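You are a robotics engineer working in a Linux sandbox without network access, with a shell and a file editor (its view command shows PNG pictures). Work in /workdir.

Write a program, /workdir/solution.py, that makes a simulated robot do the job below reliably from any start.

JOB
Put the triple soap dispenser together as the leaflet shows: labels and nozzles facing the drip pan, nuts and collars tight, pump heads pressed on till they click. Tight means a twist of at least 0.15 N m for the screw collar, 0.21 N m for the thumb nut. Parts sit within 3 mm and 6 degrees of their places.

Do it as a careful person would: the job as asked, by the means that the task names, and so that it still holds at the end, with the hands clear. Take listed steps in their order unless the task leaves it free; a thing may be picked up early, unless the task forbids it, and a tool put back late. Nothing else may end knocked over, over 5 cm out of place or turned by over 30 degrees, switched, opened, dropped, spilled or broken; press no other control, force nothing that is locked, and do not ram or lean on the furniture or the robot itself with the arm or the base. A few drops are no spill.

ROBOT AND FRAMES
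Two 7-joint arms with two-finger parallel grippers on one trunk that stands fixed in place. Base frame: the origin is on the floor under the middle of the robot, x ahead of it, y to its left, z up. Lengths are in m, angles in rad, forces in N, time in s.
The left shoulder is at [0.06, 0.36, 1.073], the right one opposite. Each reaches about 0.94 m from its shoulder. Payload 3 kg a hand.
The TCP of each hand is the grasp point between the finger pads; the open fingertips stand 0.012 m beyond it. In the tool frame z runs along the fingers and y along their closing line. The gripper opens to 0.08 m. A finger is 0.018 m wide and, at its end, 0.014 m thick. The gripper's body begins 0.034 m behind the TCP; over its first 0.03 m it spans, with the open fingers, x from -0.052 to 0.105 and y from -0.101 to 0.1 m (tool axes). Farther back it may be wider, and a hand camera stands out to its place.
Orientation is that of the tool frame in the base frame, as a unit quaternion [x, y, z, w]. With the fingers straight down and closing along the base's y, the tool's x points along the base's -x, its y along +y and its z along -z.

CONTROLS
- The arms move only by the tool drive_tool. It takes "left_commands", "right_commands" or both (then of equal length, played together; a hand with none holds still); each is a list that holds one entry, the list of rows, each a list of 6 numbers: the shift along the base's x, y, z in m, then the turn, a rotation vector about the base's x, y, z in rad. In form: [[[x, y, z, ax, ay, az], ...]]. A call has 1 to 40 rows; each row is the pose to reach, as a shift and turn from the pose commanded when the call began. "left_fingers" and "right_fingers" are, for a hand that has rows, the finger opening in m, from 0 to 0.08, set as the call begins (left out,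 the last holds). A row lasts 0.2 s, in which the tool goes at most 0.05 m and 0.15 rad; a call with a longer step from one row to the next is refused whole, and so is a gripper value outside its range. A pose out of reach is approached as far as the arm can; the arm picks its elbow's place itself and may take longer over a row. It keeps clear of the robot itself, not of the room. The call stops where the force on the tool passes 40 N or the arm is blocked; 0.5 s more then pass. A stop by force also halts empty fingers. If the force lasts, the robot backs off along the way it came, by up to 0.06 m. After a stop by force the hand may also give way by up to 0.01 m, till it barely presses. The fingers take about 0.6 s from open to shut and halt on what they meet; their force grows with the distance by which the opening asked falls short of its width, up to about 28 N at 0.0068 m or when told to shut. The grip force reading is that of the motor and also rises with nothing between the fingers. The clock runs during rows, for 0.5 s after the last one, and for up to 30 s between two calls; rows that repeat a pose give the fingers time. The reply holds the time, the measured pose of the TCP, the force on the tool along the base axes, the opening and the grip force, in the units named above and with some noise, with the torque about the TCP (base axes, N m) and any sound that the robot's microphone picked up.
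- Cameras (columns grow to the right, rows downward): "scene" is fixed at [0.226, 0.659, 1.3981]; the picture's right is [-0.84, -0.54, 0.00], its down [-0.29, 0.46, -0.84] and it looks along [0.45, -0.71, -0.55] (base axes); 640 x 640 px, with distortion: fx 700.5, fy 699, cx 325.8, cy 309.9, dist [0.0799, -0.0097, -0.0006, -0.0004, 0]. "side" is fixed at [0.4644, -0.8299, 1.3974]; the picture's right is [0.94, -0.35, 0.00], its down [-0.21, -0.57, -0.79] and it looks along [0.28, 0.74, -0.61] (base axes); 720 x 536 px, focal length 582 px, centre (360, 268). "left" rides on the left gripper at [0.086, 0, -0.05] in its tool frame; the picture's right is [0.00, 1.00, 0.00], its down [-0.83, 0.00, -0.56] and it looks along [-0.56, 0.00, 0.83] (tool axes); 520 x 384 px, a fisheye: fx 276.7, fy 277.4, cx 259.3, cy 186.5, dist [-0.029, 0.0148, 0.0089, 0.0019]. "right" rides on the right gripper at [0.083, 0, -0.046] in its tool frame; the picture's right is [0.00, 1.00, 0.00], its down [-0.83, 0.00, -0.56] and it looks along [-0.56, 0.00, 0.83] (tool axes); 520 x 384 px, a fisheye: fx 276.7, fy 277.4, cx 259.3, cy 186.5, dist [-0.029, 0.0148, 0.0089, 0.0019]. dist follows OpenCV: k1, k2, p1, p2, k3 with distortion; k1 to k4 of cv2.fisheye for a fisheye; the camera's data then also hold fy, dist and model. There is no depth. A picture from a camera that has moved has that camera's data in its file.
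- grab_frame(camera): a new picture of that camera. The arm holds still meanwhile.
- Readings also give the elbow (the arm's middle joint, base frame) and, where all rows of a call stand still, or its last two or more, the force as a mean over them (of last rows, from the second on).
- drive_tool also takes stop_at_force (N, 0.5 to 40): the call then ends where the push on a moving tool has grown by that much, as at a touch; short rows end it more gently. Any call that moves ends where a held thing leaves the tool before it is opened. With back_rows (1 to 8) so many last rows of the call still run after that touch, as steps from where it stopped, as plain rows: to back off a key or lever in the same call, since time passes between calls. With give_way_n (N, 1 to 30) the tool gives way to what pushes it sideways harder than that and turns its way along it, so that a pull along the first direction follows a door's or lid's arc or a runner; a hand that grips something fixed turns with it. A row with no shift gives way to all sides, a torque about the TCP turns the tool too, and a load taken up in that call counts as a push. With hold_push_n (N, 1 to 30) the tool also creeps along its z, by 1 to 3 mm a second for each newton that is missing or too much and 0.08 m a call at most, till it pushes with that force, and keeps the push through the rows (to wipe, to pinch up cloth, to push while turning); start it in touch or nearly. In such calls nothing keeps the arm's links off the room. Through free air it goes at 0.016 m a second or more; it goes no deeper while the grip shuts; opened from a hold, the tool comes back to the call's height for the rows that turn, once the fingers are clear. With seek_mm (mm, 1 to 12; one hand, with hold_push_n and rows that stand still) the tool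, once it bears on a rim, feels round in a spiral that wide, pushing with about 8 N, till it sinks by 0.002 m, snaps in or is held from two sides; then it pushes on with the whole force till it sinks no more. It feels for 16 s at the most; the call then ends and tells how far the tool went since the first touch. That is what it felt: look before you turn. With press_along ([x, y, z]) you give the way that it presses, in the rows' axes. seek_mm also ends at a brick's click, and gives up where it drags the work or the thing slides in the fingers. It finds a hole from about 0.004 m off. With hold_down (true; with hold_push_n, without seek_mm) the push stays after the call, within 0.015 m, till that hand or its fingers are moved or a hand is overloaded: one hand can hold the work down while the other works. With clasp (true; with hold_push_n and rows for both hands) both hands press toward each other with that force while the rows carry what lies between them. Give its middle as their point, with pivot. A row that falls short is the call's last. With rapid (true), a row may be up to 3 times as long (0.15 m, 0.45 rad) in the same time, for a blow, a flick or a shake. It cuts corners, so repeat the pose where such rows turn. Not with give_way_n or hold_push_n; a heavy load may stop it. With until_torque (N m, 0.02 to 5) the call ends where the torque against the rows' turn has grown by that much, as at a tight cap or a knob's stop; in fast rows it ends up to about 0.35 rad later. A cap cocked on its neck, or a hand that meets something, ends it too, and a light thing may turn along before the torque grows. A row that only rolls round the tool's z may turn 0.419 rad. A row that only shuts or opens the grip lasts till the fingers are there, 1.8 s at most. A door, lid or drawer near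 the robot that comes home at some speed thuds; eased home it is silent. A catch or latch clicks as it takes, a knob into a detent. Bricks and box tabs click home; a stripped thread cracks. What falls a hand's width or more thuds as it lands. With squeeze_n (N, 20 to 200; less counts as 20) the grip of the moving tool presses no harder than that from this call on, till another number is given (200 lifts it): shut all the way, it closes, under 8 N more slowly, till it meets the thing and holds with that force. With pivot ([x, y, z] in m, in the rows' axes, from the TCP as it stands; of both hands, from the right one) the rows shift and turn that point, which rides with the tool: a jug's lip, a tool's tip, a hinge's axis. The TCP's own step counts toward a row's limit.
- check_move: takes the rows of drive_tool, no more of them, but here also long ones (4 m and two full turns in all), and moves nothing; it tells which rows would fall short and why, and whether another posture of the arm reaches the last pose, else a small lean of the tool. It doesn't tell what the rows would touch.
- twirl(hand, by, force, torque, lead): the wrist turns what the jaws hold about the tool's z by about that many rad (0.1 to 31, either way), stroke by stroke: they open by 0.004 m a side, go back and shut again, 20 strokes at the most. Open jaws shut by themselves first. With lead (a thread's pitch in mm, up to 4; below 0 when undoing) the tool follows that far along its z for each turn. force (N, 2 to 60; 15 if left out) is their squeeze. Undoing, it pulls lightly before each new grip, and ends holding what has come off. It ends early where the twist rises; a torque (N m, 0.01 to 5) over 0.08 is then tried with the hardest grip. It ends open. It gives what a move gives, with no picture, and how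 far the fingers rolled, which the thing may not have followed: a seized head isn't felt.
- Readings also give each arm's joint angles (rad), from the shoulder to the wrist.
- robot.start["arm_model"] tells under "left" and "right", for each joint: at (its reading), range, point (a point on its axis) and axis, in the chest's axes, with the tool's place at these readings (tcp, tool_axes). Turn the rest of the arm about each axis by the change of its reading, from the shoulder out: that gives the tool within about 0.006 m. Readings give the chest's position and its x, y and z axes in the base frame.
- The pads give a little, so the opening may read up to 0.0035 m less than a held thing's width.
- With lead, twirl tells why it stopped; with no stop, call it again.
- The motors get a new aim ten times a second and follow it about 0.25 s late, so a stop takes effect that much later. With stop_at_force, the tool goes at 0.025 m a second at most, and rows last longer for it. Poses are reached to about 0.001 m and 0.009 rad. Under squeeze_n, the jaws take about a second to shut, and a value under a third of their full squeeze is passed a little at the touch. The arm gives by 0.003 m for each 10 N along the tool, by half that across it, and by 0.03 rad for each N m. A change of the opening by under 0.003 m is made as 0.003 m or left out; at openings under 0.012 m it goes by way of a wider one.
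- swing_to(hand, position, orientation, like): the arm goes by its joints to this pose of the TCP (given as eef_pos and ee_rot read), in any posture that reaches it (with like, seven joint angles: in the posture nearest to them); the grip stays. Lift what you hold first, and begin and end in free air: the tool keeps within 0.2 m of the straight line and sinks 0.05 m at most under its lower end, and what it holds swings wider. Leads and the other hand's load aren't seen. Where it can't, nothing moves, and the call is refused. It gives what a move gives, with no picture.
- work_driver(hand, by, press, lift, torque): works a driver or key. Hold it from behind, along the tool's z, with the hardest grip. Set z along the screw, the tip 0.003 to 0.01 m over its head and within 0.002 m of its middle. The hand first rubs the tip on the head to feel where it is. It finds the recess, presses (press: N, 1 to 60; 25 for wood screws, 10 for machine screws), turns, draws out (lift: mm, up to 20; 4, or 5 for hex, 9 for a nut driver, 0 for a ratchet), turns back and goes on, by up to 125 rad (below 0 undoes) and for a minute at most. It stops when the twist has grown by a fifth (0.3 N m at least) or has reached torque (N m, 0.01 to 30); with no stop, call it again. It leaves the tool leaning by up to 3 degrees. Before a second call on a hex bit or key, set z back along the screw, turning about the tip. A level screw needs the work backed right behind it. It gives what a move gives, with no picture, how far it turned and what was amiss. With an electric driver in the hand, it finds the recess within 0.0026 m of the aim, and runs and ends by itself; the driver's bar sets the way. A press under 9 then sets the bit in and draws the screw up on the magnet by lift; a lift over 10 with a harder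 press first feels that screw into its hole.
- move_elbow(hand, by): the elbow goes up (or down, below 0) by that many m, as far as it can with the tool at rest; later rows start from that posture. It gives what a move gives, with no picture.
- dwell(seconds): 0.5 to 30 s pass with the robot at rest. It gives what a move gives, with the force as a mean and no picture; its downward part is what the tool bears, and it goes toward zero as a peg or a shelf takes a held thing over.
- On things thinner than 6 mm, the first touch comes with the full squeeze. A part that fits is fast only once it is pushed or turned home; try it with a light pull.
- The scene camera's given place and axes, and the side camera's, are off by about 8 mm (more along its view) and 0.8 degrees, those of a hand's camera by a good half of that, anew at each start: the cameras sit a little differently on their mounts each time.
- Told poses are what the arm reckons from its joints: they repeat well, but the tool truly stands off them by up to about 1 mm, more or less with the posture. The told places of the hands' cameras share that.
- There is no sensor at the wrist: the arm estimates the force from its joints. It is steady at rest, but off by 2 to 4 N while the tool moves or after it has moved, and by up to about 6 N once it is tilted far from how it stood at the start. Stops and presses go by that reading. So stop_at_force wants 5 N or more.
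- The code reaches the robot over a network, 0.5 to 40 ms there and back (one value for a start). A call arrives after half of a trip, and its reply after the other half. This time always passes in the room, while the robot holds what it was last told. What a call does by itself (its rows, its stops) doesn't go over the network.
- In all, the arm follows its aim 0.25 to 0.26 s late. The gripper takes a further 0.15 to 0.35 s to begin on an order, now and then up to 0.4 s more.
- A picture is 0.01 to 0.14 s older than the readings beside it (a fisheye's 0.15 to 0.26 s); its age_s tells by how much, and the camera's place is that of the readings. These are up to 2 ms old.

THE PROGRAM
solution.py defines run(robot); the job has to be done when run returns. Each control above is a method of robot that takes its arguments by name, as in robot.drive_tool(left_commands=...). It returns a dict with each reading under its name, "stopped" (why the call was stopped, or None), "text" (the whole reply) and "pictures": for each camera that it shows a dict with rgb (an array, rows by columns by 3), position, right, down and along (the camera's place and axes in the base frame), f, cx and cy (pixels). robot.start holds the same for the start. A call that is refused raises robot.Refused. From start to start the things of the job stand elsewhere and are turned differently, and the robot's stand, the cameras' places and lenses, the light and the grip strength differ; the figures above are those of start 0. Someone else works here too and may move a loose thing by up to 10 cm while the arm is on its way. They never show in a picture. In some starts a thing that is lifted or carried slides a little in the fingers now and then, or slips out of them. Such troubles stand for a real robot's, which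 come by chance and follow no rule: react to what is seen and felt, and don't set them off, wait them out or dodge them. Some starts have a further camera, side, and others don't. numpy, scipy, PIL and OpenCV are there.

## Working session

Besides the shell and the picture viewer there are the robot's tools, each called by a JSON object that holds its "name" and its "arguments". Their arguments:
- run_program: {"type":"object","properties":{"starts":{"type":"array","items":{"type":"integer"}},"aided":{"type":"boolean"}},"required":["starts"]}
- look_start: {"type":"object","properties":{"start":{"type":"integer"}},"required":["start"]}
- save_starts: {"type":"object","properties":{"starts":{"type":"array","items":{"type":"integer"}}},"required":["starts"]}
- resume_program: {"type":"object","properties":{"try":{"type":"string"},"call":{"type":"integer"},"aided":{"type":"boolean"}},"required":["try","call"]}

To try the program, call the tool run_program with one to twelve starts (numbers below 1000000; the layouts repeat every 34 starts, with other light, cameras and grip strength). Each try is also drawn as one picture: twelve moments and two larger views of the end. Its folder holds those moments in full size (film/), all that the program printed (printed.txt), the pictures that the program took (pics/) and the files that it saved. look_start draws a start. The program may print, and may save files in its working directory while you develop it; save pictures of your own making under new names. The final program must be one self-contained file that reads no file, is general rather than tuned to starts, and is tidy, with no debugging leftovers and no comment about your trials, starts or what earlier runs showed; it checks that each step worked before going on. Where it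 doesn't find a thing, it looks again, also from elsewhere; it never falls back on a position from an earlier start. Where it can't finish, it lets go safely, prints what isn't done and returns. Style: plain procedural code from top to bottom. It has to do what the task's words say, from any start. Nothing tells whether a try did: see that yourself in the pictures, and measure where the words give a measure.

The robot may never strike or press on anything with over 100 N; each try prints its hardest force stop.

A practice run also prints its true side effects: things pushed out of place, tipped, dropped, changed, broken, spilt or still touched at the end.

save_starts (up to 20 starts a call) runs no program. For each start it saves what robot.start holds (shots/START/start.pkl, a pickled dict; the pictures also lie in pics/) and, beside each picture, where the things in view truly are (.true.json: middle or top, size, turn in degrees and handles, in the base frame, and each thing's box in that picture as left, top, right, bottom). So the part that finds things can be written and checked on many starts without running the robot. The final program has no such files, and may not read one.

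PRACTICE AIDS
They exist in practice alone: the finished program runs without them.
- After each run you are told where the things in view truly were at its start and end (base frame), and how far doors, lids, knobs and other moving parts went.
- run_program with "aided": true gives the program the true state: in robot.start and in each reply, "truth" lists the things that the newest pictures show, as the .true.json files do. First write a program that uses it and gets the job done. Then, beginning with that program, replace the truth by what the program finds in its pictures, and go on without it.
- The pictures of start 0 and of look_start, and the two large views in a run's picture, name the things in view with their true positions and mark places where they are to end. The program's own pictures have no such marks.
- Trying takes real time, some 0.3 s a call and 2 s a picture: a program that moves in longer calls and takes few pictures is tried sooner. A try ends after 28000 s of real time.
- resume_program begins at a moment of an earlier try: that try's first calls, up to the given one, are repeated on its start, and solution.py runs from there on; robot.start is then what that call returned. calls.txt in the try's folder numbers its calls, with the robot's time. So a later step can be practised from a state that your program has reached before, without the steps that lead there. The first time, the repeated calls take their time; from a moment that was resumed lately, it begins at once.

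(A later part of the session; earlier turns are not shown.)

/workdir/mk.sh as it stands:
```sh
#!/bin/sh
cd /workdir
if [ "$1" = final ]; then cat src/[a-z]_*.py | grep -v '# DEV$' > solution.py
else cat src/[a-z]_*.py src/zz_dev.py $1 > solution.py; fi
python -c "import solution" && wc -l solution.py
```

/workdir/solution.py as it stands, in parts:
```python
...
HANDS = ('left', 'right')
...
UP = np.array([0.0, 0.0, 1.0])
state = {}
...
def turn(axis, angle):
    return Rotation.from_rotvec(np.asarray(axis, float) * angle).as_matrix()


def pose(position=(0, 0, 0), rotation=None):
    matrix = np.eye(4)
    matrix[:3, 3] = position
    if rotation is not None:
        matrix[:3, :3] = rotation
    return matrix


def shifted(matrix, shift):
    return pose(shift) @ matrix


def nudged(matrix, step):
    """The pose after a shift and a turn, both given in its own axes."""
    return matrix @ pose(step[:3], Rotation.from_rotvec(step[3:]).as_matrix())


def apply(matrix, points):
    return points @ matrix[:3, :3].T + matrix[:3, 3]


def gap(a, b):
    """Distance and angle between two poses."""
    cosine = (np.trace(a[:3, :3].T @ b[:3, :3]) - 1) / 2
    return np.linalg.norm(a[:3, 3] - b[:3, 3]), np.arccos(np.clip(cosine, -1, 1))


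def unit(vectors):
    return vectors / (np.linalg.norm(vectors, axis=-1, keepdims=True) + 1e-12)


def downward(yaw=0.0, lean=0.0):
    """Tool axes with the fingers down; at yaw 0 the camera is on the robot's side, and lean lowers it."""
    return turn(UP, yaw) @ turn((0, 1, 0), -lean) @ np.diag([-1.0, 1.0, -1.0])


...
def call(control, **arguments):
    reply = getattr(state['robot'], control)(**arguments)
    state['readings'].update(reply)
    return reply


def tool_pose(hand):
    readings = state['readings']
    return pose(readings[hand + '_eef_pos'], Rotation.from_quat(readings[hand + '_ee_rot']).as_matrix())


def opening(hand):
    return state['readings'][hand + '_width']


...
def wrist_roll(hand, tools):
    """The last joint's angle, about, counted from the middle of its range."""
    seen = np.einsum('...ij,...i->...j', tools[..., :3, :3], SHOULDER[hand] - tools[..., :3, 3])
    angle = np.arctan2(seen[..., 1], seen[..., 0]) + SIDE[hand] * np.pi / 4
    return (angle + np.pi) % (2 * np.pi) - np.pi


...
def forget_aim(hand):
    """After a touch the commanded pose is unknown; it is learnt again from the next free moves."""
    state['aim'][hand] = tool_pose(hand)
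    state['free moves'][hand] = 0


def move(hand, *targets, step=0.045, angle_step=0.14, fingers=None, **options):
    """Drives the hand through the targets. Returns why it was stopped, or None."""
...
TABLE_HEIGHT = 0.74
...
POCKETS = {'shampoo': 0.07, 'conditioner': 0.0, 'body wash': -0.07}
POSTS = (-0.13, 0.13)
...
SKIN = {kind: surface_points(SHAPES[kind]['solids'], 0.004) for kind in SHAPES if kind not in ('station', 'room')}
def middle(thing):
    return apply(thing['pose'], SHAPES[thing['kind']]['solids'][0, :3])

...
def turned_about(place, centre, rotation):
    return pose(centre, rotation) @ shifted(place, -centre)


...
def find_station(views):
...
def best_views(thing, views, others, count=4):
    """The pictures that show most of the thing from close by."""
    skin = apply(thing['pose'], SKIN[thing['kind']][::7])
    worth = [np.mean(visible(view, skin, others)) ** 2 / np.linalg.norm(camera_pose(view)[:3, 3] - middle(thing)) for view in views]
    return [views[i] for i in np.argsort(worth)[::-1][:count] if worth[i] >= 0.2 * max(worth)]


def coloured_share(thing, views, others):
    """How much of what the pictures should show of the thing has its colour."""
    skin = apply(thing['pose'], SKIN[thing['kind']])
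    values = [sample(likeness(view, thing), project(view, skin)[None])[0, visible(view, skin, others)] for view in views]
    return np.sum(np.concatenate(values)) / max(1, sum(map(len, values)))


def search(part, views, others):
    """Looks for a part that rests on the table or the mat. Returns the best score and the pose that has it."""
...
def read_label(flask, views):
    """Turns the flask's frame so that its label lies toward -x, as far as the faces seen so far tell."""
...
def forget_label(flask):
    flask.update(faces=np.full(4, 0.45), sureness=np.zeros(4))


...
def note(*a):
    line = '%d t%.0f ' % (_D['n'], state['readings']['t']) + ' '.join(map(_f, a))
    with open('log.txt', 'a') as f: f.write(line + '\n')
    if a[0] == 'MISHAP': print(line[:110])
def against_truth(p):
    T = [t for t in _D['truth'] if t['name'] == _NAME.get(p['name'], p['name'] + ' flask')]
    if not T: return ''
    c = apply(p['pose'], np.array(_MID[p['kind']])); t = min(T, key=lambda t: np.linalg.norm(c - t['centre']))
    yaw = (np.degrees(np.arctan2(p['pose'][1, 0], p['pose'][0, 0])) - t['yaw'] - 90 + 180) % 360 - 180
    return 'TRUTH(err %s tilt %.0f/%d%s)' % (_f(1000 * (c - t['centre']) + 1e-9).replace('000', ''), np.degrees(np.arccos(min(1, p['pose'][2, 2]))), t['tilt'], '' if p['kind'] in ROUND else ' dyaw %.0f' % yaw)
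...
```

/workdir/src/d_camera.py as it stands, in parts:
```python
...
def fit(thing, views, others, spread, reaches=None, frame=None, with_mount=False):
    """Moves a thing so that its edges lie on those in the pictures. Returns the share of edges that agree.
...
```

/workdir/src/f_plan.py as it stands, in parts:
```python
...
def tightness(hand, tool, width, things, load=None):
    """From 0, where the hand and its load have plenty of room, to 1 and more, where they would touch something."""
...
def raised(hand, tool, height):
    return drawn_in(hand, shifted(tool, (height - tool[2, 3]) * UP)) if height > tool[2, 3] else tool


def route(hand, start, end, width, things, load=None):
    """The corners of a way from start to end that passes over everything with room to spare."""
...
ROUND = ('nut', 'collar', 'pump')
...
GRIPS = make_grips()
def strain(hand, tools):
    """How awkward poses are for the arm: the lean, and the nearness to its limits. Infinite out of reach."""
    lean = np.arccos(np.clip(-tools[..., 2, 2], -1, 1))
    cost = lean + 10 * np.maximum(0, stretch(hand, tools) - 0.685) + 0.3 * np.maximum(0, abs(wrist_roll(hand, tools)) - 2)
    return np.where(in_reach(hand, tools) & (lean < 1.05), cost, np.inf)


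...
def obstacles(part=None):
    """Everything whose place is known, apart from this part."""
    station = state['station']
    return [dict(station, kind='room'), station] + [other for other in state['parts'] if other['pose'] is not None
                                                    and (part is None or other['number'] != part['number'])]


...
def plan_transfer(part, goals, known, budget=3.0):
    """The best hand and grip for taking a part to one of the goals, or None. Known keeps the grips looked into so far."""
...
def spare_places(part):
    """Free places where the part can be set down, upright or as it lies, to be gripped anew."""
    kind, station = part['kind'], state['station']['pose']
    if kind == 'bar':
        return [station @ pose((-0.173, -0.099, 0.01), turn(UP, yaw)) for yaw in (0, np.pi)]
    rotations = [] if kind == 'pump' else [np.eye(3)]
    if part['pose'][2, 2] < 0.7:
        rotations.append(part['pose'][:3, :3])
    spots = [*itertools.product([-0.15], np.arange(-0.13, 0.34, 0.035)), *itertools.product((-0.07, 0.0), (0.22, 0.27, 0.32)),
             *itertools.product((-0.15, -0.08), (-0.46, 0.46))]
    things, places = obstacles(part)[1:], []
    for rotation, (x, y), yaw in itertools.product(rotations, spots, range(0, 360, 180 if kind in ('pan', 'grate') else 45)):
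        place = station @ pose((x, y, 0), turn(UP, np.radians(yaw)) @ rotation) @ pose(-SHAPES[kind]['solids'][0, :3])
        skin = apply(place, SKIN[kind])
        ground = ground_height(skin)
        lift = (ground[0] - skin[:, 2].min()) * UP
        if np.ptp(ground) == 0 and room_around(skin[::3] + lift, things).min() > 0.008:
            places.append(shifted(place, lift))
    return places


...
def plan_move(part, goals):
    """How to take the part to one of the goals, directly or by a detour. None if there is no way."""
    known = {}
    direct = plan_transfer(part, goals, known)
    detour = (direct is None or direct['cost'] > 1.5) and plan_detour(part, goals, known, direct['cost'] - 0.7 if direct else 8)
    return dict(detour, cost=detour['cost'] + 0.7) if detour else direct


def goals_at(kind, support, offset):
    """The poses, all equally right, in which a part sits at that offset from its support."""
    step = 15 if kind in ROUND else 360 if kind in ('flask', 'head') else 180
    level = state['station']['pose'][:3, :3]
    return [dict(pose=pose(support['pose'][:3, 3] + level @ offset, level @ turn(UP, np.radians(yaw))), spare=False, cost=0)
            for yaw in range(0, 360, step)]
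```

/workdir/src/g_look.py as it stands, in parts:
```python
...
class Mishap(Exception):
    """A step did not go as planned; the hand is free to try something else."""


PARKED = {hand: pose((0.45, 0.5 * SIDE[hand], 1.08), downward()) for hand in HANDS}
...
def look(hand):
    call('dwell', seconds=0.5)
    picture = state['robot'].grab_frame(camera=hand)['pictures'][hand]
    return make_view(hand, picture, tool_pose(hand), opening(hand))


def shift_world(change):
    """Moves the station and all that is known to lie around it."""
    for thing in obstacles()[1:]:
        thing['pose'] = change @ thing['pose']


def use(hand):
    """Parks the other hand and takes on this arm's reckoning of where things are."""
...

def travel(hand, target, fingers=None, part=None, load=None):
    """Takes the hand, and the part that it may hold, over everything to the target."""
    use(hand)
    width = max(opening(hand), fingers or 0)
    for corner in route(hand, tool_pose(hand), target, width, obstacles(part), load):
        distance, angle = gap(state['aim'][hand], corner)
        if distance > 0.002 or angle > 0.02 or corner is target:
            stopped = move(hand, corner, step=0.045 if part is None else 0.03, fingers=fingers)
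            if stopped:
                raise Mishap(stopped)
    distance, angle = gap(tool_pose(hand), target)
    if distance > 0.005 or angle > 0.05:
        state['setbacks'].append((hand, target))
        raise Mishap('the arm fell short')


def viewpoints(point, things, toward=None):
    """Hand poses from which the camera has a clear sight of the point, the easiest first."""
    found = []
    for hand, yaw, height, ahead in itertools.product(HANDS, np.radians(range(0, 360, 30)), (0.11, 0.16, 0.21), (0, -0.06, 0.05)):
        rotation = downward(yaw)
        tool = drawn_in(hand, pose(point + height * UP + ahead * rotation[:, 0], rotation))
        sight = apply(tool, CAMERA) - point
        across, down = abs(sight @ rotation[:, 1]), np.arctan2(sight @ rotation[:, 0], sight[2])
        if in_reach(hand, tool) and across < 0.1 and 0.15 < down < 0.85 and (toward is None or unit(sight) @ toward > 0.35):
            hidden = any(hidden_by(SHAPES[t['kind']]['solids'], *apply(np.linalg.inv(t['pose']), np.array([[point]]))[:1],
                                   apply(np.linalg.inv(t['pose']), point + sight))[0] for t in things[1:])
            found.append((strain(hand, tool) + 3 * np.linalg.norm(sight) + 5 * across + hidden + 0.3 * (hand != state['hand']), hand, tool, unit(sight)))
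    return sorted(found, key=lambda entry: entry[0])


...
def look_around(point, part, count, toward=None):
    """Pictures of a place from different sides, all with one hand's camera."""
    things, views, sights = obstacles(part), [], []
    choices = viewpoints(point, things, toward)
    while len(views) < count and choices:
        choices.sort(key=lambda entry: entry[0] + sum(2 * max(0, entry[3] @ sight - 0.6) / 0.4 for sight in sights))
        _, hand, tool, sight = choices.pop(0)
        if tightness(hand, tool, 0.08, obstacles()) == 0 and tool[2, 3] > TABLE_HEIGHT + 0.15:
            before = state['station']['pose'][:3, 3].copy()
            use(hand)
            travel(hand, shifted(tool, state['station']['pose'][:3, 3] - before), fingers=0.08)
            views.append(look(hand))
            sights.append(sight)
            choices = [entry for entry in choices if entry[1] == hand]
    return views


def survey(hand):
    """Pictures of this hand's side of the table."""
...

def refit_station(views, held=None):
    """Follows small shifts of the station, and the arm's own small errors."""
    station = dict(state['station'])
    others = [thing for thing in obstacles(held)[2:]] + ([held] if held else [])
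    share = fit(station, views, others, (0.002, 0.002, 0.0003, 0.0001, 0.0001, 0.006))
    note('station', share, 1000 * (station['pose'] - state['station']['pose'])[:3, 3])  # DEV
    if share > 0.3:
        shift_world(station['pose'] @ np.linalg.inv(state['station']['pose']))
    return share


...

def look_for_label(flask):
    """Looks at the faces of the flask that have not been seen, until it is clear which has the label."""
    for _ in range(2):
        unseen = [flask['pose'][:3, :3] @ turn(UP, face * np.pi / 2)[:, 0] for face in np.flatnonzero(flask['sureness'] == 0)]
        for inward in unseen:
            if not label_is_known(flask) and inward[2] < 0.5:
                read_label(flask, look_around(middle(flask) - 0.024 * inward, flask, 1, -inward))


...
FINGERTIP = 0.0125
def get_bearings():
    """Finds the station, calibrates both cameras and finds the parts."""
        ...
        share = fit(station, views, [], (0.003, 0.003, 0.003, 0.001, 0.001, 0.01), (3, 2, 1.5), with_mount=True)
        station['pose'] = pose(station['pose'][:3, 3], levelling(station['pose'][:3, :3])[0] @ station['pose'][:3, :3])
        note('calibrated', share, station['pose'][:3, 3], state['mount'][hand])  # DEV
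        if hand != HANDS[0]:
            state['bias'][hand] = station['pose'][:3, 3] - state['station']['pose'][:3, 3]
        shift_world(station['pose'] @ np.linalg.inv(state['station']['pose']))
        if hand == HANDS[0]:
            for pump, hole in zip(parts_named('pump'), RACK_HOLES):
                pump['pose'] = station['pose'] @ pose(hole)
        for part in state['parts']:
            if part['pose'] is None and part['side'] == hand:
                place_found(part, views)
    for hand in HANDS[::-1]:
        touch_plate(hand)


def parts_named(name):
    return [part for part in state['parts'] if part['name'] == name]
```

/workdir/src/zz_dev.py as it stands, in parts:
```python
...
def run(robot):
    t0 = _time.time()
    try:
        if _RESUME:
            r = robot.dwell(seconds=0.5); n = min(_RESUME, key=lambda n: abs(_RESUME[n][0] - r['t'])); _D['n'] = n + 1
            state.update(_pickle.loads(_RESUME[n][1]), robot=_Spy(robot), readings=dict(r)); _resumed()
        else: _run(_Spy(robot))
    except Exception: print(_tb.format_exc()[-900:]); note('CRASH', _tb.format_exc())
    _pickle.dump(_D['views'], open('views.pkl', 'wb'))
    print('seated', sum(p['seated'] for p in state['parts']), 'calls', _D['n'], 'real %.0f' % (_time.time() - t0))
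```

View /workdir/v/o.png

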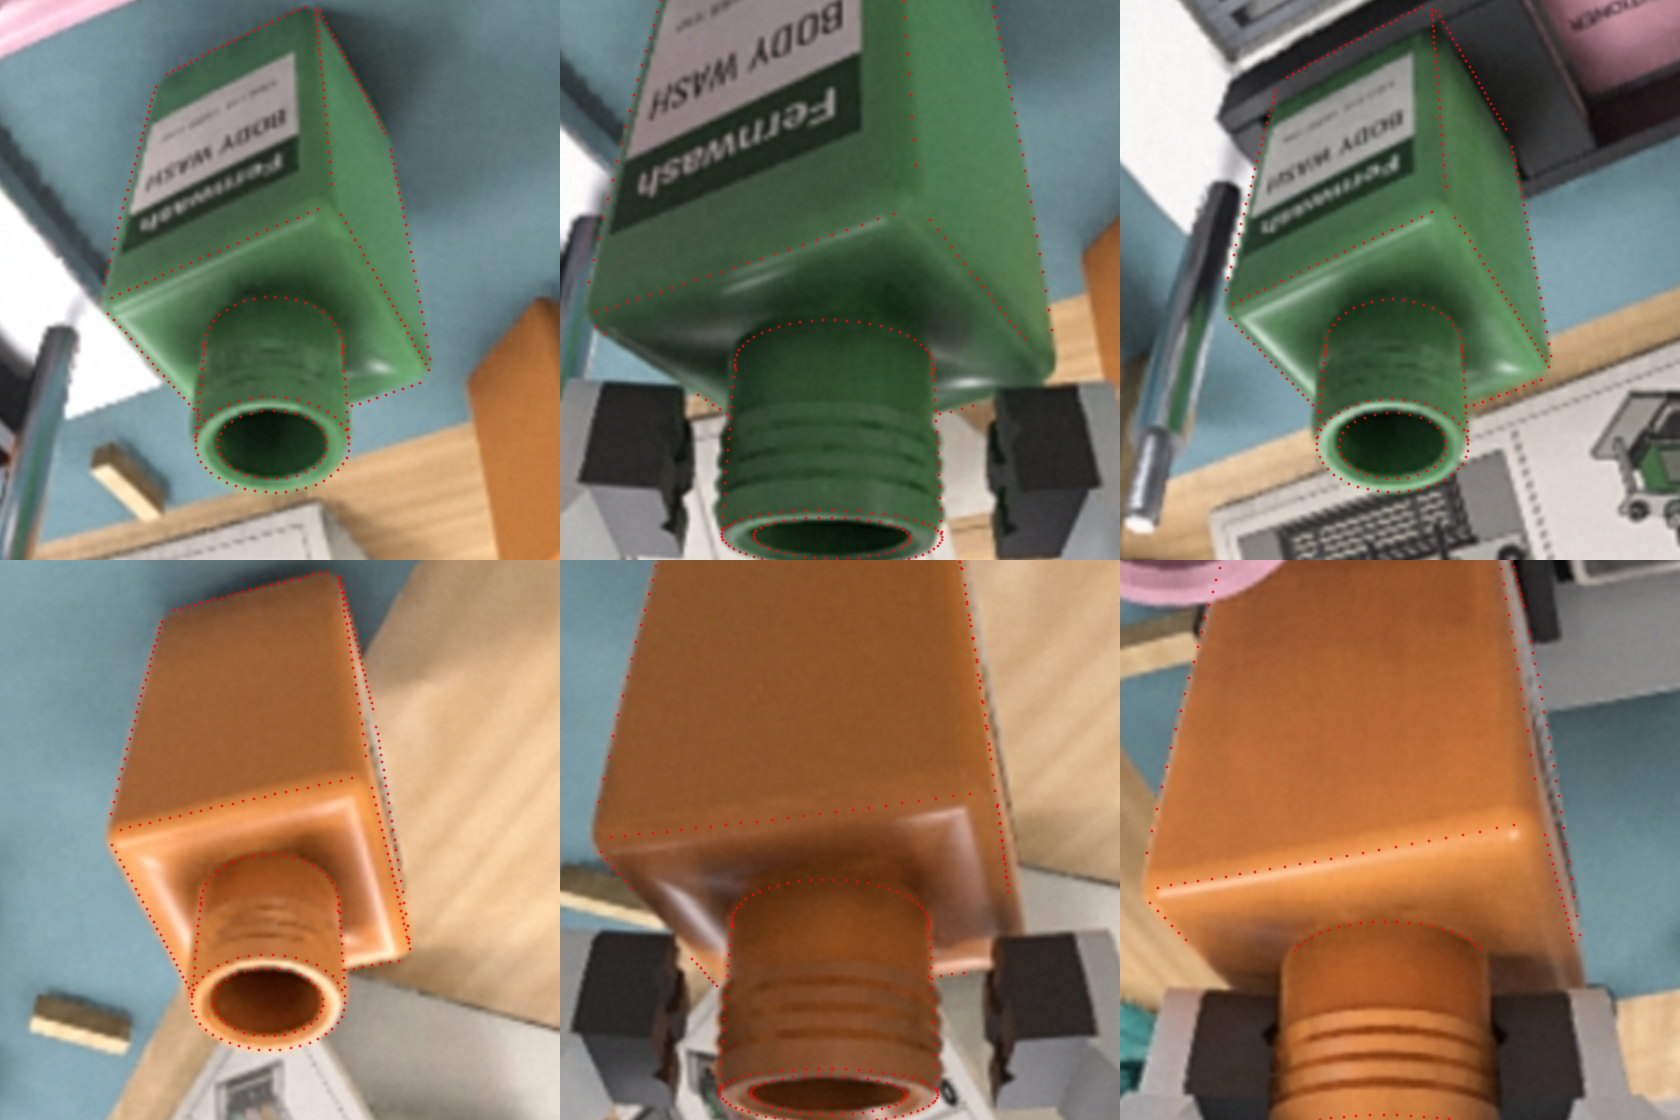

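```bash
cd /workdir; cat > src/h_act.py <<'EOF'


# ---------------------------------------------------------------- handling parts

# How far above its seat a part may stop and still be in it, and by what turns to try again if it isn't.
SEAT_PLAY = {'pan': 0.0022, 'grate': 0.0035, 'flask': 0.007, 'bar': 0.006, 'nut': 0.004, 'pump': 0.005, 'collar': 0.004, 'head': 0.004}
RETRY_TURN = {'pan': 0.01, 'grate': 0.008, 'flask': 0.035, 'bar': 0.005}
RETRIES = [(0, 0, 0), (0.002, 0, 1), (-0.002, 0, -1), (0, 0.0025, 1.5), (0, -0.0025, -1.5)]


def set_fingers(hand, width):
    move(hand, *[state['aim'][hand]] * 5, fingers=width)


def push(hand, rows, **options):
    """Pushes straight down with a set force and then takes the load off the arm. Returns the push's reply."""
    reply = call('drive_tool', **{hand + '_commands': [[[0.0] * 6] * rows]}, press_along=[0, 0, -1], **options)
    for _ in range(5):
        force = np.array(state['readings'][hand + '_ft_force'])
        if np.linalg.norm(force) < 6:
            break
        call('drive_tool', **{hand + '_commands': [[[*map(float, force * (0.00015, 0.00015, 0.0003)), 0.0, 0.0, 0.0]]]})
    forget_aim(hand)
    return reply


def confirm(part, view, spread=0.003):
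    """Refits a part in a picture from close by. Raises a mishap if it isn't where it was."""
    others = obstacles(part)[1:]
    trial = dict(part)
    tilt = 0.08 if part['kind'] == 'head' else 0.005
    share = refit(trial, [view], others, (spread, spread, 0.0006, tilt, tilt, 0.04))
    colour = coloured_share(trial, [view], others)
    note('confirm', part['name'], share, colour, 1000 * (middle(trial) - middle(part)), against_truth(trial))  # DEV
    if share < (0.2 if part['doubted'] else 0.33) or colour < 0.5:
        part.update(lost=True, doubted=True)
        raise Mishap('the %s is not where it was' % part['name'])
    part['pose'] = trial['pose']
    if part['kind'] == 'flask':
        read_label(part, [view])
        if gap(trial['pose'], part['pose'])[1] > 0.1:
            raise Mishap('the label is on another side')


def grip_pose(part, grip, planned):
    """The hand's pose for a grip on the part as it now lies; a round part's own turn doesn't count."""
    tool = part['pose'] @ grip['tool']
    return pose(tool[:3, 3], planned[:3, :3]) if part['kind'] in ROUND else tool


def reach_for(hand, part, grip, way):
    """Brings the open fingers around a part, looking at it on the way."""
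    back = (way['hover'] - way['tool'])[:3, 3]
    use(hand)
    travel(hand, shifted(grip_pose(part, grip, way['tool']), back), fingers=grip['open'])
    confirm(part, look(hand))
    tool = grip_pose(part, grip, way['tool'])
    state['retreat'] = back
    move(hand, shifted(tool, 0.9 * back), step=0.02)
    if move(hand, tool, step=0.02, stop_at_force=8) and gap(tool_pose(hand), tool)[0] > 0.002:
        state['setbacks'].append((hand, tool))
        part['lost'] = True
        raise Mishap('the fingers met something on their way to the %s' % part['name'])
    confirm(part, look(hand), 0.0015)
    tool = grip_pose(part, grip, tool)
    if gap(tool, tool_pose(hand))[0] > 0.0008:
        move(hand, tool, step=0.01, stop_at_force=8)


def take_hold(hand, part, grip):
    """Shuts the fingers on the part and returns its pose in the hand."""
    set_fingers(hand, 0)
    note('gripped', part['name'], opening(hand), grip['width'], state['readings'][hand + '_grip_force'], state['readings'][hand + '_ft_force'])  # DEV
    if abs(opening(hand) - grip['width']) > 0.0035 or opening(hand) < 0.001:
        state['setbacks'].append((hand, tool_pose(hand)))
        set_fingers(hand, grip['open'])
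        part['lost'] = True
        raise Mishap('the fingers did not close on the %s' % part['name'])
    error = np.linalg.inv(tool_pose(hand)) @ part['pose'] @ grip['tool']
    turned = Rotation.from_matrix(error[:3, :3]).as_rotvec()
    return nudged(np.eye(4), np.r_[error[:3, 3] * (1, 0, 1), turned * (0, 1, 1)]) @ np.linalg.inv(grip['tool'])


def check_hold(plan, stopped):
    """Raises a mishap if the part has left the fingers."""
    if opening(plan['hand']) < max(0.001, plan['grip']['width'] - 0.015) or 'left the tool' in (stopped or ''):
        plan['part'].update(pose=tool_pose(plan['hand']) @ plan['held'], lost=True)
        raise Slip('the %s slipped out of the fingers' % plan['part']['name'])
    return stopped


def carry(plan, *targets, **options):
    """Moves the hand that holds a part; nothing but a wanted touch may stop it."""
    stopped = check_hold(plan, move(plan['hand'], *targets, **options))
    if stopped and 'stop_at_force' not in options:
        raise Mishap(stopped)
    return stopped


def refit_held(plan):
    """Looks whether the part has slid in the fingers."""
    view = look(plan['hand'])
    part = dict(plan['part'], pose=view['tool'] @ plan['held'])
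    share = refit(part, [view], [], (0.0015, 0.0006, 0.003, 0.012, 0.04, 0.03), view['tool'])
    fitted = np.linalg.inv(view['tool']) @ part['pose']
    change = fitted @ np.linalg.inv(plan['held'])  # DEV
    note('held', part['name'], share, 1000 * change[:3, 3], np.degrees(Rotation.from_matrix(change[:3, :3]).as_rotvec()), against_truth(part), view['width'])  # DEV
    if share > 0.25:
        plan['held'] = fitted


def put_down(plan, place, way, snug):
    """Carries the held part to a place and lowers it until it bears. Tells whether it went all the way."""
    hand, part, kind = plan['hand'], plan['part'], plan['part']['kind']
    rise = (way['lifted'] - way['tool'])[2, 3] + 0.002

    def tool_at(height, aside=(0, 0), yaw=0):
        return shifted(turned_about(place, place[:3, 3], turn(UP, yaw)), (*aside, height)) @ np.linalg.inv(plan['held'])

    def shortfall():
        return (tool_pose(hand) @ plan['held'] - place)[2, 3]

    above = shifted(tool_at(0), (way['out'] - way['tool'])[:3, 3])
    for corner in route(hand, tool_pose(hand), above, opening(hand), obstacles(part), apply(plan['held'], SKIN[kind])):
        carry(plan, corner, step=0.03)
    check_arrival(hand, above)
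    found = None
    for *aside, turns in RETRIES:
        refit_held(plan)
        aside, yaw = aside if found is None else found, turns * RETRY_TURN.get(kind, 0) * (found is None)
        carry(plan, tool_at(rise, aside, yaw), step=0.015, stop_at_force=8)
        stopped = carry(plan, tool_at(-0.005, aside, yaw), step=0.004, stop_at_force=6)  # DEV
        note('lowered', part['name'], 1000 * shortfall(), bool(stopped), 1000 * np.array(aside), state['readings'][hand + '_ft_force'])  # DEV
        first = last = shortfall()
        while snug and last > SEAT_PLAY[kind]:
            stopped = push(hand, 3, hold_push_n=8, seek_mm=3 if kind == 'pan' else 4)['stopped']
            note('sought', part['name'], 1000 * (tool_pose(hand) @ plan['held'] - place)[:3, 3], (stopped or '')[28:70])  # DEV
            check_hold(plan, stopped)
            last, sunk = shortfall(), last - shortfall()
            if sunk < 0.0015:
                break
        if not snug or last < SEAT_PLAY[kind]:
            return True
        tipped = tool_pose(hand)[:3, :3] @ tool_at(0)[:3, :3].T
        here = (tool_pose(hand) @ plan['held'] - place)[:2, 3]
        found = here - 0.0012 * unit(tipped[2, :2]) if first - last > 0.002 and found is None else None
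        carry(plan, shifted(tool_pose(hand), (rise - last) * UP), step=0.01)
        carry(plan, tool_at(rise + 0.004), step=0.01)
    return False


def let_go(plan, way):
    hand = plan['hand']
    set_fingers(hand, plan['grip']['release'])
    move(hand, shifted(tool_pose(hand), (way['hover'] - way['tool'])[:3, 3]), step=0.015)


def transfer(plan):
    """Carries out a planned transfer; a part that can't get to its goal is put back. Looks where it has ended."""
    hand, part, goal, way = plan['hand'], plan['part'], plan['goal'], plan['pick']
    note('PLAN', part['name'], hand, plan['cost'], 'spare' if goal['spare'] else 'seat', way['tool'][:3, 2:].T, plan['place']['tool'][:3, 2:].T, plan['grip']['width'])  # DEV
    before = state['station']['pose'][:3, 3].copy()
    reach_for(hand, part, plan['grip'], way)
    place = shifted(goal['pose'], state['station']['pose'][:3, 3] - before)
    plan['held'] = take_hold(hand, part, plan['grip'])
    state['retreat'], gripped = None, tool_pose(hand)
    try:
        carry(plan, *[shifted(gripped, (way[corner] - way['tool'])[:3, 3]) for corner in ('lifted', 'out')], step=0.015)
        if not put_down(plan, place, plan['place'], not goal['spare']):
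            raise Mishap('the %s did not go into its seat' % part['name'])
        way = plan['place']
    except Slip:
        raise
    except Mishap as mishap:
        note('MISHAP', str(mishap))  # DEV
        state['setbacks'].append((hand, plan['place']['tool']))
        state['station doubted'] = True
        place = part['pose']
        carry(plan, shifted(tool_pose(hand), 0.02 * UP), step=0.01, stop_at_force=15)
        put_down(plan, place, way, part['kind'] == 'pump')
    let_go(plan, way)
    part.update(pose=place, doubted=False)
    confirm(part, look(hand), 0.0012)


def recover(mishap):
    """Gets the hand empty and clear after a mishap."""
    note('MISHAP', str(mishap))  # DEV
    hand = state['hand']
    if state['retreat'] is not None:
        move(hand, shifted(tool_pose(hand), state['retreat']), step=0.015)
    elif tool_pose(hand)[2, 3] < TABLE_HEIGHT + 0.22:
        move(hand, raised(hand, tool_pose(hand), tool_pose(hand)[2, 3] + 0.03), step=0.015)
    state['retreat'] = None


def persist(step, *arguments, tries=8):
    """Repeats a step until it gives a result, and recovers from mishaps on the way."""
    trouble = None
    for _ in range(tries):
        try:
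            if state['station doubted']:
                check_station()
            result = step(*arguments)
            if result:
                return result
        except Mishap as mishap:
            trouble = mishap
            recover(mishap)
    raise trouble or Mishap('it took too many tries')


def sits_at(part, goals):
    """Whether the part is in the seat that the goals describe, loose or made fast."""
    shift = (part['pose'] - goals[0]['pose'])[:3, 3]
    if part['kind'] in (*ROUND, 'head'):
        straight = part['pose'][2, 2] > 0.96
    else:
        straight = min(gap(part['pose'], goal['pose'])[1] for goal in goals) < 0.09
    return straight and np.linalg.norm(shift[:2]) < 0.004 and -0.012 < shift[2] < SEAT_PLAY[part['kind']]


def fill_seat(name, support, offset):
    """Returns the part of that name that sits at the offset from the support, or else moves one nearer to it."""
    for part in parts_named(name):
        if part['lost']:
            locate(part)
    parts = [part for part in parts_named(name) if not part['lost']]
    if not parts:
        raise Mishap('the %s is nowhere to be seen' % name)
    goals = goals_at(parts[0]['kind'], support, offset)
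    for part in parts:
        if sits_at(part, goals):
            part['seated'] = True
            return part
    loose = [part for part in parts if not part['seated']]
    if name in POCKETS:
        look_for_label(loose[0])
        goals = goals_at('flask', support, offset)
    plans = [plan_move(part, goals) for part in loose]
    if not any(plans):
        raise Mishap('there is no way to move the ' + name)
    transfer(min(filter(None, plans), key=lambda plan: plan['cost']))
    return None


def install(name, support, offset):
    return persist(fill_seat, name, support, offset, tries=10)


def bring_bar_forward():
    """The bar lies behind the base, where the flasks would shut it in."""
    bar, = parts_named('bar')
    if bar['lost'] and not locate(bar):
        raise Mishap('the bar is nowhere to be seen')
    if apply(np.linalg.inv(state['station']['pose']), middle(bar))[0] < 0.02:
        return True
    plan = plan_transfer(bar, [dict(pose=place, spare=True, cost=0) for place in spare_places(bar)], {}, 5)
    if plan is None:
        raise Mishap('there is no way to move the bar')
    transfer(plan)
    return False


def from_above(part, grip):
    """The hand and the way for an upright grip on a seated part."""
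    things, choices = obstacles(part), []
    for hand, yaw in itertools.product(HANDS, np.radians(range(0, 360, 30))):
        tool = pose(apply(part['pose'], grip['tool'][:3, 3]), downward(yaw))
        cost = strain(hand, tool) + 0.3 * (hand != state['hand']) + 0.05 * abs(wrist_roll(hand, tool))
        choices.append((cost + tightness(hand, tool, grip['open'], things), hand, tool))
    _, hand, tool = min(choices, key=lambda choice: choice[0])
    return hand, dict(tool=tool, hover=shifted(tool, 0.06 * UP))


def tighten(part, torque, lead):
    """Screws a nut or a collar further down. Tells whether it has taken the torque."""
    grip = GRIPS[part['kind']][0]
    hand, way = from_above(part, grip)
    reach_for(hand, part, grip, way)
    start = tool_pose(hand)[2, 3]
    reply = call('twirl', hand=hand, by=min(31, 60 / lead), torque=torque, lead=lead)
    forget_aim(hand)
    sunk = start - tool_pose(hand)[2, 3]
    note('twirl', part['name'], reply['stopped'], reply.get('fingers rolled'), 1000 * sunk, reply['text'][-150:].replace('\n', ' '))  # DEV
    part['pose'] = shifted(part['pose'], -min(sunk, 0.006) * UP)
    move(hand, shifted(tool_pose(hand), 0.06 * UP), step=0.02)
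    state['retreat'] = None
    confirm(part, look(hand), 0.001)
    part['fast'] = 'torque asked for' in (reply['stopped'] or '')
    return part['fast']


def press_home(head):
    """Presses a pump head on its stem with closed fingers. Tells whether it has clicked."""
    hand, way = from_above(head, dict(tool=pose((0, 0, 0.02 + FINGERTIP)), open=0))
    travel(hand, shifted(way['tool'], 0.03 * UP), fingers=0)
    move(hand, shifted(way['tool'], -0.01 * UP), step=0.004, stop_at_force=6)
    start = tool_pose(hand)[2, 3]
    reply = push(hand, 12, hold_push_n=25)
    note('press', 1000 * (start - way['tool'][2, 3]), 1000 * (tool_pose(hand)[2, 3] - way['tool'][2, 3]), reply['text'][-150:].replace('\n', ' '))  # DEV
    move(hand, shifted(tool_pose(hand), 0.07 * UP), step=0.02)
    head['fast'] = 'snap' in reply['text'] or 'click' in reply['text']
    if head['fast']:
        head['pose'] = shifted(head['pose'], -0.006 * UP)
        confirm(head, look(hand), 0.001)
    return head['fast']
EOF
python - <<'EOF'
s=open('src/h_act.py').read()
s=s.replace("""        stopped = carry(plan, tool_at(-0.005, aside, yaw), step=0.004, stop_at_force=6)  # DEV
        note('lowered', part['name'], 1000 * shortfall(), bool(stopped),""","""        carry(plan, tool_at(-0.005, aside, yaw), step=0.004, stop_at_force=6)
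        note('lowered', part['name'], 1000 * shortfall(), bool(state['readings']['stopped']),""")
open('src/h_act.py','w').write(s)

s=open('src/d_camera.py').read()
s=s.rstrip('\n')+'''


def refit(thing, views, others, spread, frame=None):
    """Fits a thing close to where it is thought to be, or farther off if the pictures clearly agree better there."""
    far = dict(thing)
    share, far_share = fit(thing, views, others, spread, (2.5, 2, 1.5), frame), fit(far, views, others, spread, None, frame)
    if far_share > share + 0.08:
        thing['pose'], share = far['pose'], far_share
    return share
'''
open('src/d_camera.py','w').write(s)

s=open('src/f_plan.py').read()
s=s.replace("station @ pose((-0.173, -0.099, 0.01)","station @ pose((-0.162, -0.099, 0.01)")
s=s.replace("""[other for other in state['parts'] if other['pose'] is not None
                                                    and (part is None or other['number'] != part['number'])]""","""[other for other in state['parts'] if not other['lost']
                                                    and (part is None or other['number'] != part['number'])]""")
open('src/f_plan.py','w').write(s)

s=open('src/g_look.py').read()
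s=s.replace('''    """A step did not go as planned; the hand is free to try something else."""
''','''    """A step did not go as planned."""


class Slip(Mishap):
    """The part has left the fingers."""
''')
s=s.replace('''    for thing in obstacles()[1:]:
        thing['pose'] = change @ thing['pose']''','''    for thing in [state['station']] + [part for part in state['parts'] if part['pose'] is not None]:
        thing['pose'] = change @ thing['pose']''')
old=s[s.index('def travel('):s.index('def viewpoints(')]
s=s.replace(old,'''def check_arrival(hand, target):
    distance, angle = gap(tool_pose(hand), target)
    if distance > 0.005 or angle > 0.05:
        state['setbacks'].append((hand, target))
        raise Mishap('the arm fell short')


def travel(hand, target, fingers=None):
    """Takes the empty hand over everything to the target."""
    before = state['station']['pose'][:3, 3].copy()
    use(hand)
    target = shifted(target, state['station']['pose'][:3, 3] - before)
    for corner in route(hand, tool_pose(hand), target, max(opening(hand), fingers or 0), obstacles()):
        stopped = move(hand, corner, fingers=fingers)
        if stopped:
            raise Mishap(stopped)
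    check_arrival(hand, target)


''')
s=s.replace('''            before = state['station']['pose'][:3, 3].copy()
            use(hand)
            travel(hand, shifted(tool, state['station']['pose'][:3, 3] - before), fingers=0.08)
''','''            travel(hand, tool, fingers=0.08)
''')
old=s[s.index('def refit_station('):s.index('def look_for_label(')]
s=s.replace(old,'''def check_station():
    """Looks whether the station has been shifted, and follows it with all that lies on the mat."""
    views = look_around(apply(state['station']['pose'], np.array([-0.03, 0, 0.06])), None, 3)
    station = dict(state['station'])
    share = refit(station, views, obstacles()[2:], (0.004, 0.004, 0.0003, 0.0001, 0.0001, 0.015))
    if share < 0.45:
        share, station = max((share, station), find_station(views), key=lambda entry: entry[0])
    note('station', share, 1000 * (station['pose'] - state['station']['pose'])[:3, 3])  # DEV
    if share > 0.3:
        shift_world(station['pose'] @ np.linalg.inv(state['station']['pose']))
    state['station doubted'] = False


def place_found(part, views):
    """Searches the pictures for the part and notes where it is. Tells whether it was there."""
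    others = obstacles(part)[1:]
    found = search(part, views, others)
    if part['pose'] is not None:
        near = dict(part)
        chosen = best_views(near, views, others)
        share = refit(near, chosen, others, (0.004, 0.004, 0.004, 0.12, 0.12, 0.12))
        near['score'] = share * coloured_share(near, chosen, others)
        found = max(found, near, key=lambda trial: trial['score'])
    note('search', part['name'], found['score'], against_truth(found))  # DEV
    if found['score'] < 0.3:
        return False
    part.update(pose=found['pose'], lost=False)
    if part['kind'] == 'flask':
        forget_label(part)
        read_label(part, views)
    return True


def locate(part):
    """Looks for a lost part, where it last was and then all over the table. Tells whether it was found."""
    if part['pose'] is not None:
        point = middle(part)
        views = look_around(np.r_[point[:2], np.clip(point[2], TABLE_HEIGHT + 0.06, TABLE_HEIGHT + 0.14)], part, 3)
        if views and place_found(part, views):
            return True
    return any(place_found(part, survey(hand)) for hand in sorted(HANDS, key=lambda hand: hand != state['hand']))


''')
s=s.replace("pump['pose'] = station['pose'] @ pose(hole)","pump.update(pose=station['pose'] @ pose(hole), lost=False)")
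s=s.replace("if part['pose'] is None and part['side'] == hand:","if part['lost'] and part['side'] == hand:")
open('src/g_look.py','w').write(s)
EOF
cat > src/z_main.py <<'EOF'


# ---------------------------------------------------------------- the job

def assemble():
    station = state['station']
    pan = install('pan', station, (-0.062, 0, 0.012))
    install('grate', pan, (0, 0, 0.004))
    persist(bring_bar_forward)
    flasks = [install(name, station, (0, y, 0.012)) for name, y in reversed(POCKETS.items())]
    install('bar', station, (0, 0, 0.104))
    for y in POSTS:
        nut = install('nut', station, (0, y, 0.1175))
        nut['fast'] or persist(tighten, nut, 0.29, 1.25)
    pumps = [install('pump', flask, (0, 0, 0.116)) for flask in reversed(flasks)]
    for pump in reversed(pumps):
        collar = install('collar', pump, (0, 0, -0.0065))
        collar['fast'] or persist(tighten, collar, 0.22, 3)
    for pump in pumps:
        head = install('head', pump, (0, 0, 0.024))
        head['fast'] or persist(press_home, head)


def finish():
    try:
        assemble()
    except Mishap as mishap:
        print('Not done:', mishap)
    travel(state['hand'], PARKED[state['hand']])


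def run(robot):
    names = [*POCKETS, 'bar', 'pan', *['collar'] * 3, *['pump'] * 3, 'grate', *['head'] * 3, *['nut'] * 2]
    parts = [{'number': number, 'name': name, 'kind': 'flask' if name in POCKETS else name, 'pose': None, 'lost': True,
              'doubted': False, 'seated': False, 'fast': False, 'side': 'left' if number < 8 else 'right'}
             for number, name in enumerate(names)]
    state.update({'robot': robot, 'readings': dict(robot.start), 'aim': {}, 'free moves': {}, 'hand': 'left', 'retreat': None,
                  'mount': {hand: np.zeros(6) for hand in HANDS}, 'bias': {hand: np.zeros(3) for hand in HANDS},
                  'mat colour': {}, 'station': None, 'station doubted': False, 'parts': parts, 'setbacks': [],
                  'random': np.random.default_rng(0)})
    for hand in HANDS:
        forget_aim(hand)
    get_bearings()
    finish()
EOF
./mk.sh; python -m pyflakes solution.py 2>/dev/null | head; grep -n "last seen\|pose'\] is None\|refit_station" solution.py
```

```text
1622 solution.py
```

```bash
cd /workdir; python - <<'EOF'
s=open('src/h_act.py').read()
old=s[s.index('def sits_at('):s.index('def bring_bar_forward(')]
s=s.replace(old,'''def sits_at(part, support, offset):
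    """Whether the part is in its seat at that offset from the support, loose or made fast."""
    goals = goals_at(part['kind'], support, offset)
    shift = (part['pose'] - goals[0]['pose'])[:3, 3]
    if part['kind'] in (*ROUND, 'head'):
        straight = part['pose'][2, 2] > 0.96
    else:
        straight = min(gap(part['pose'], goal['pose'])[1] for goal in goals) < 0.09
    return straight and np.linalg.norm(shift[:2]) < 0.004 and -0.012 < shift[2] < SEAT_PLAY[part['kind']]


def fill_seat(name, support, offset):
    """Takes the next step toward having a part of that name fast in its seat. Returns the part once it is."""
    for part in parts_named(name):
        if part['lost']:
            locate(part)
    parts = [part for part in parts_named(name) if not part['lost']]
    for part in parts:
        if sits_at(part, support, offset):
            part['seat'] = support, offset
            if name in THREADS and not part['fast']:
                tighten(part, *THREADS[name])
            elif name == 'head' and not part['fast']:
                press_home(part)
            else:
                return part
            return None
    loose = [part for part in parts if part['seat'] is None or not sits_at(part, *part['seat'])]
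    if not loose:
        raise Mishap('the %s is nowhere to be seen' % name)
    if name in POCKETS:
        look_for_label(loose[0])
    plans = [plan_move(part, goals_at(part['kind'], support, offset)) for part in loose]
    if not any(plans):
        raise Mishap('there is no way to move the ' + name)
    transfer(min(filter(None, plans), key=lambda plan: plan['cost']))
    return None


def install(name, support, offset):
    return persist(fill_seat, name, support, offset, tries=12)


''')
s=s.replace("RETRIES = ","# The twist to screw to, and the thread's pitch in mm.\nTHREADS = {'nut': (0.29, 1.25), 'collar': (0.22, 3)}\nRETRIES = ")
s=s.replace(" Tells whether it has taken the torque.","").replace("    return part['fast']\n","").replace("    return head['fast']\n","").replace(" Tells whether it has clicked.","")
s=s.replace('''    confirm(part, look(hand), 0.001)
    part['fast'] = 'torque asked for' in (reply['stopped'] or '')
''','''    part['fast'] = 'torque asked for' in (reply['stopped'] or '')
    confirm(part, look(hand), 0.001)
''')
s=s.replace("part.update(pose=place, doubted=False)","part.update(pose=place, doubted=False, fast=False)")
open('src/h_act.py','w').write(s)
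s=open('src/z_main.py').read()
s=s.replace("""        nut = install('nut', station, (0, y, 0.1175))
        nut['fast'] or persist(tighten, nut, 0.29, 1.25)
""","""        install('nut', station, (0, y, 0.1175))
""").replace("""        collar = install('collar', pump, (0, 0, -0.0065))
        collar['fast'] or persist(tighten, collar, 0.22, 3)
""","""        install('collar', pump, (0, 0, -0.0065))
""").replace("""        head = install('head', pump, (0, 0, 0.024))
        head['fast'] or persist(press_home, head)
""","""        install('head', pump, (0, 0, 0.024))
""").replace("'seated': False","'seat': None")
open('src/z_main.py','w').write(s)
s=open('src/zz_dev.py').read()
s=s.replace("sum(p['seated'] for p","sum(p['seat'] is not None for p")
open('src/zz_dev.py','w').write(s)
EOF
./mk.sh; grep -n "seated" solution.py
```

```text
1624 solution.py
1494:    """The hand and the way for an upright grip on a seated part."""
1624:    print('seated', sum(p['seat'] is not None for p in state['parts']), 'calls', _D['n'], 'real %.0f' % (_time.time() - t0))
```

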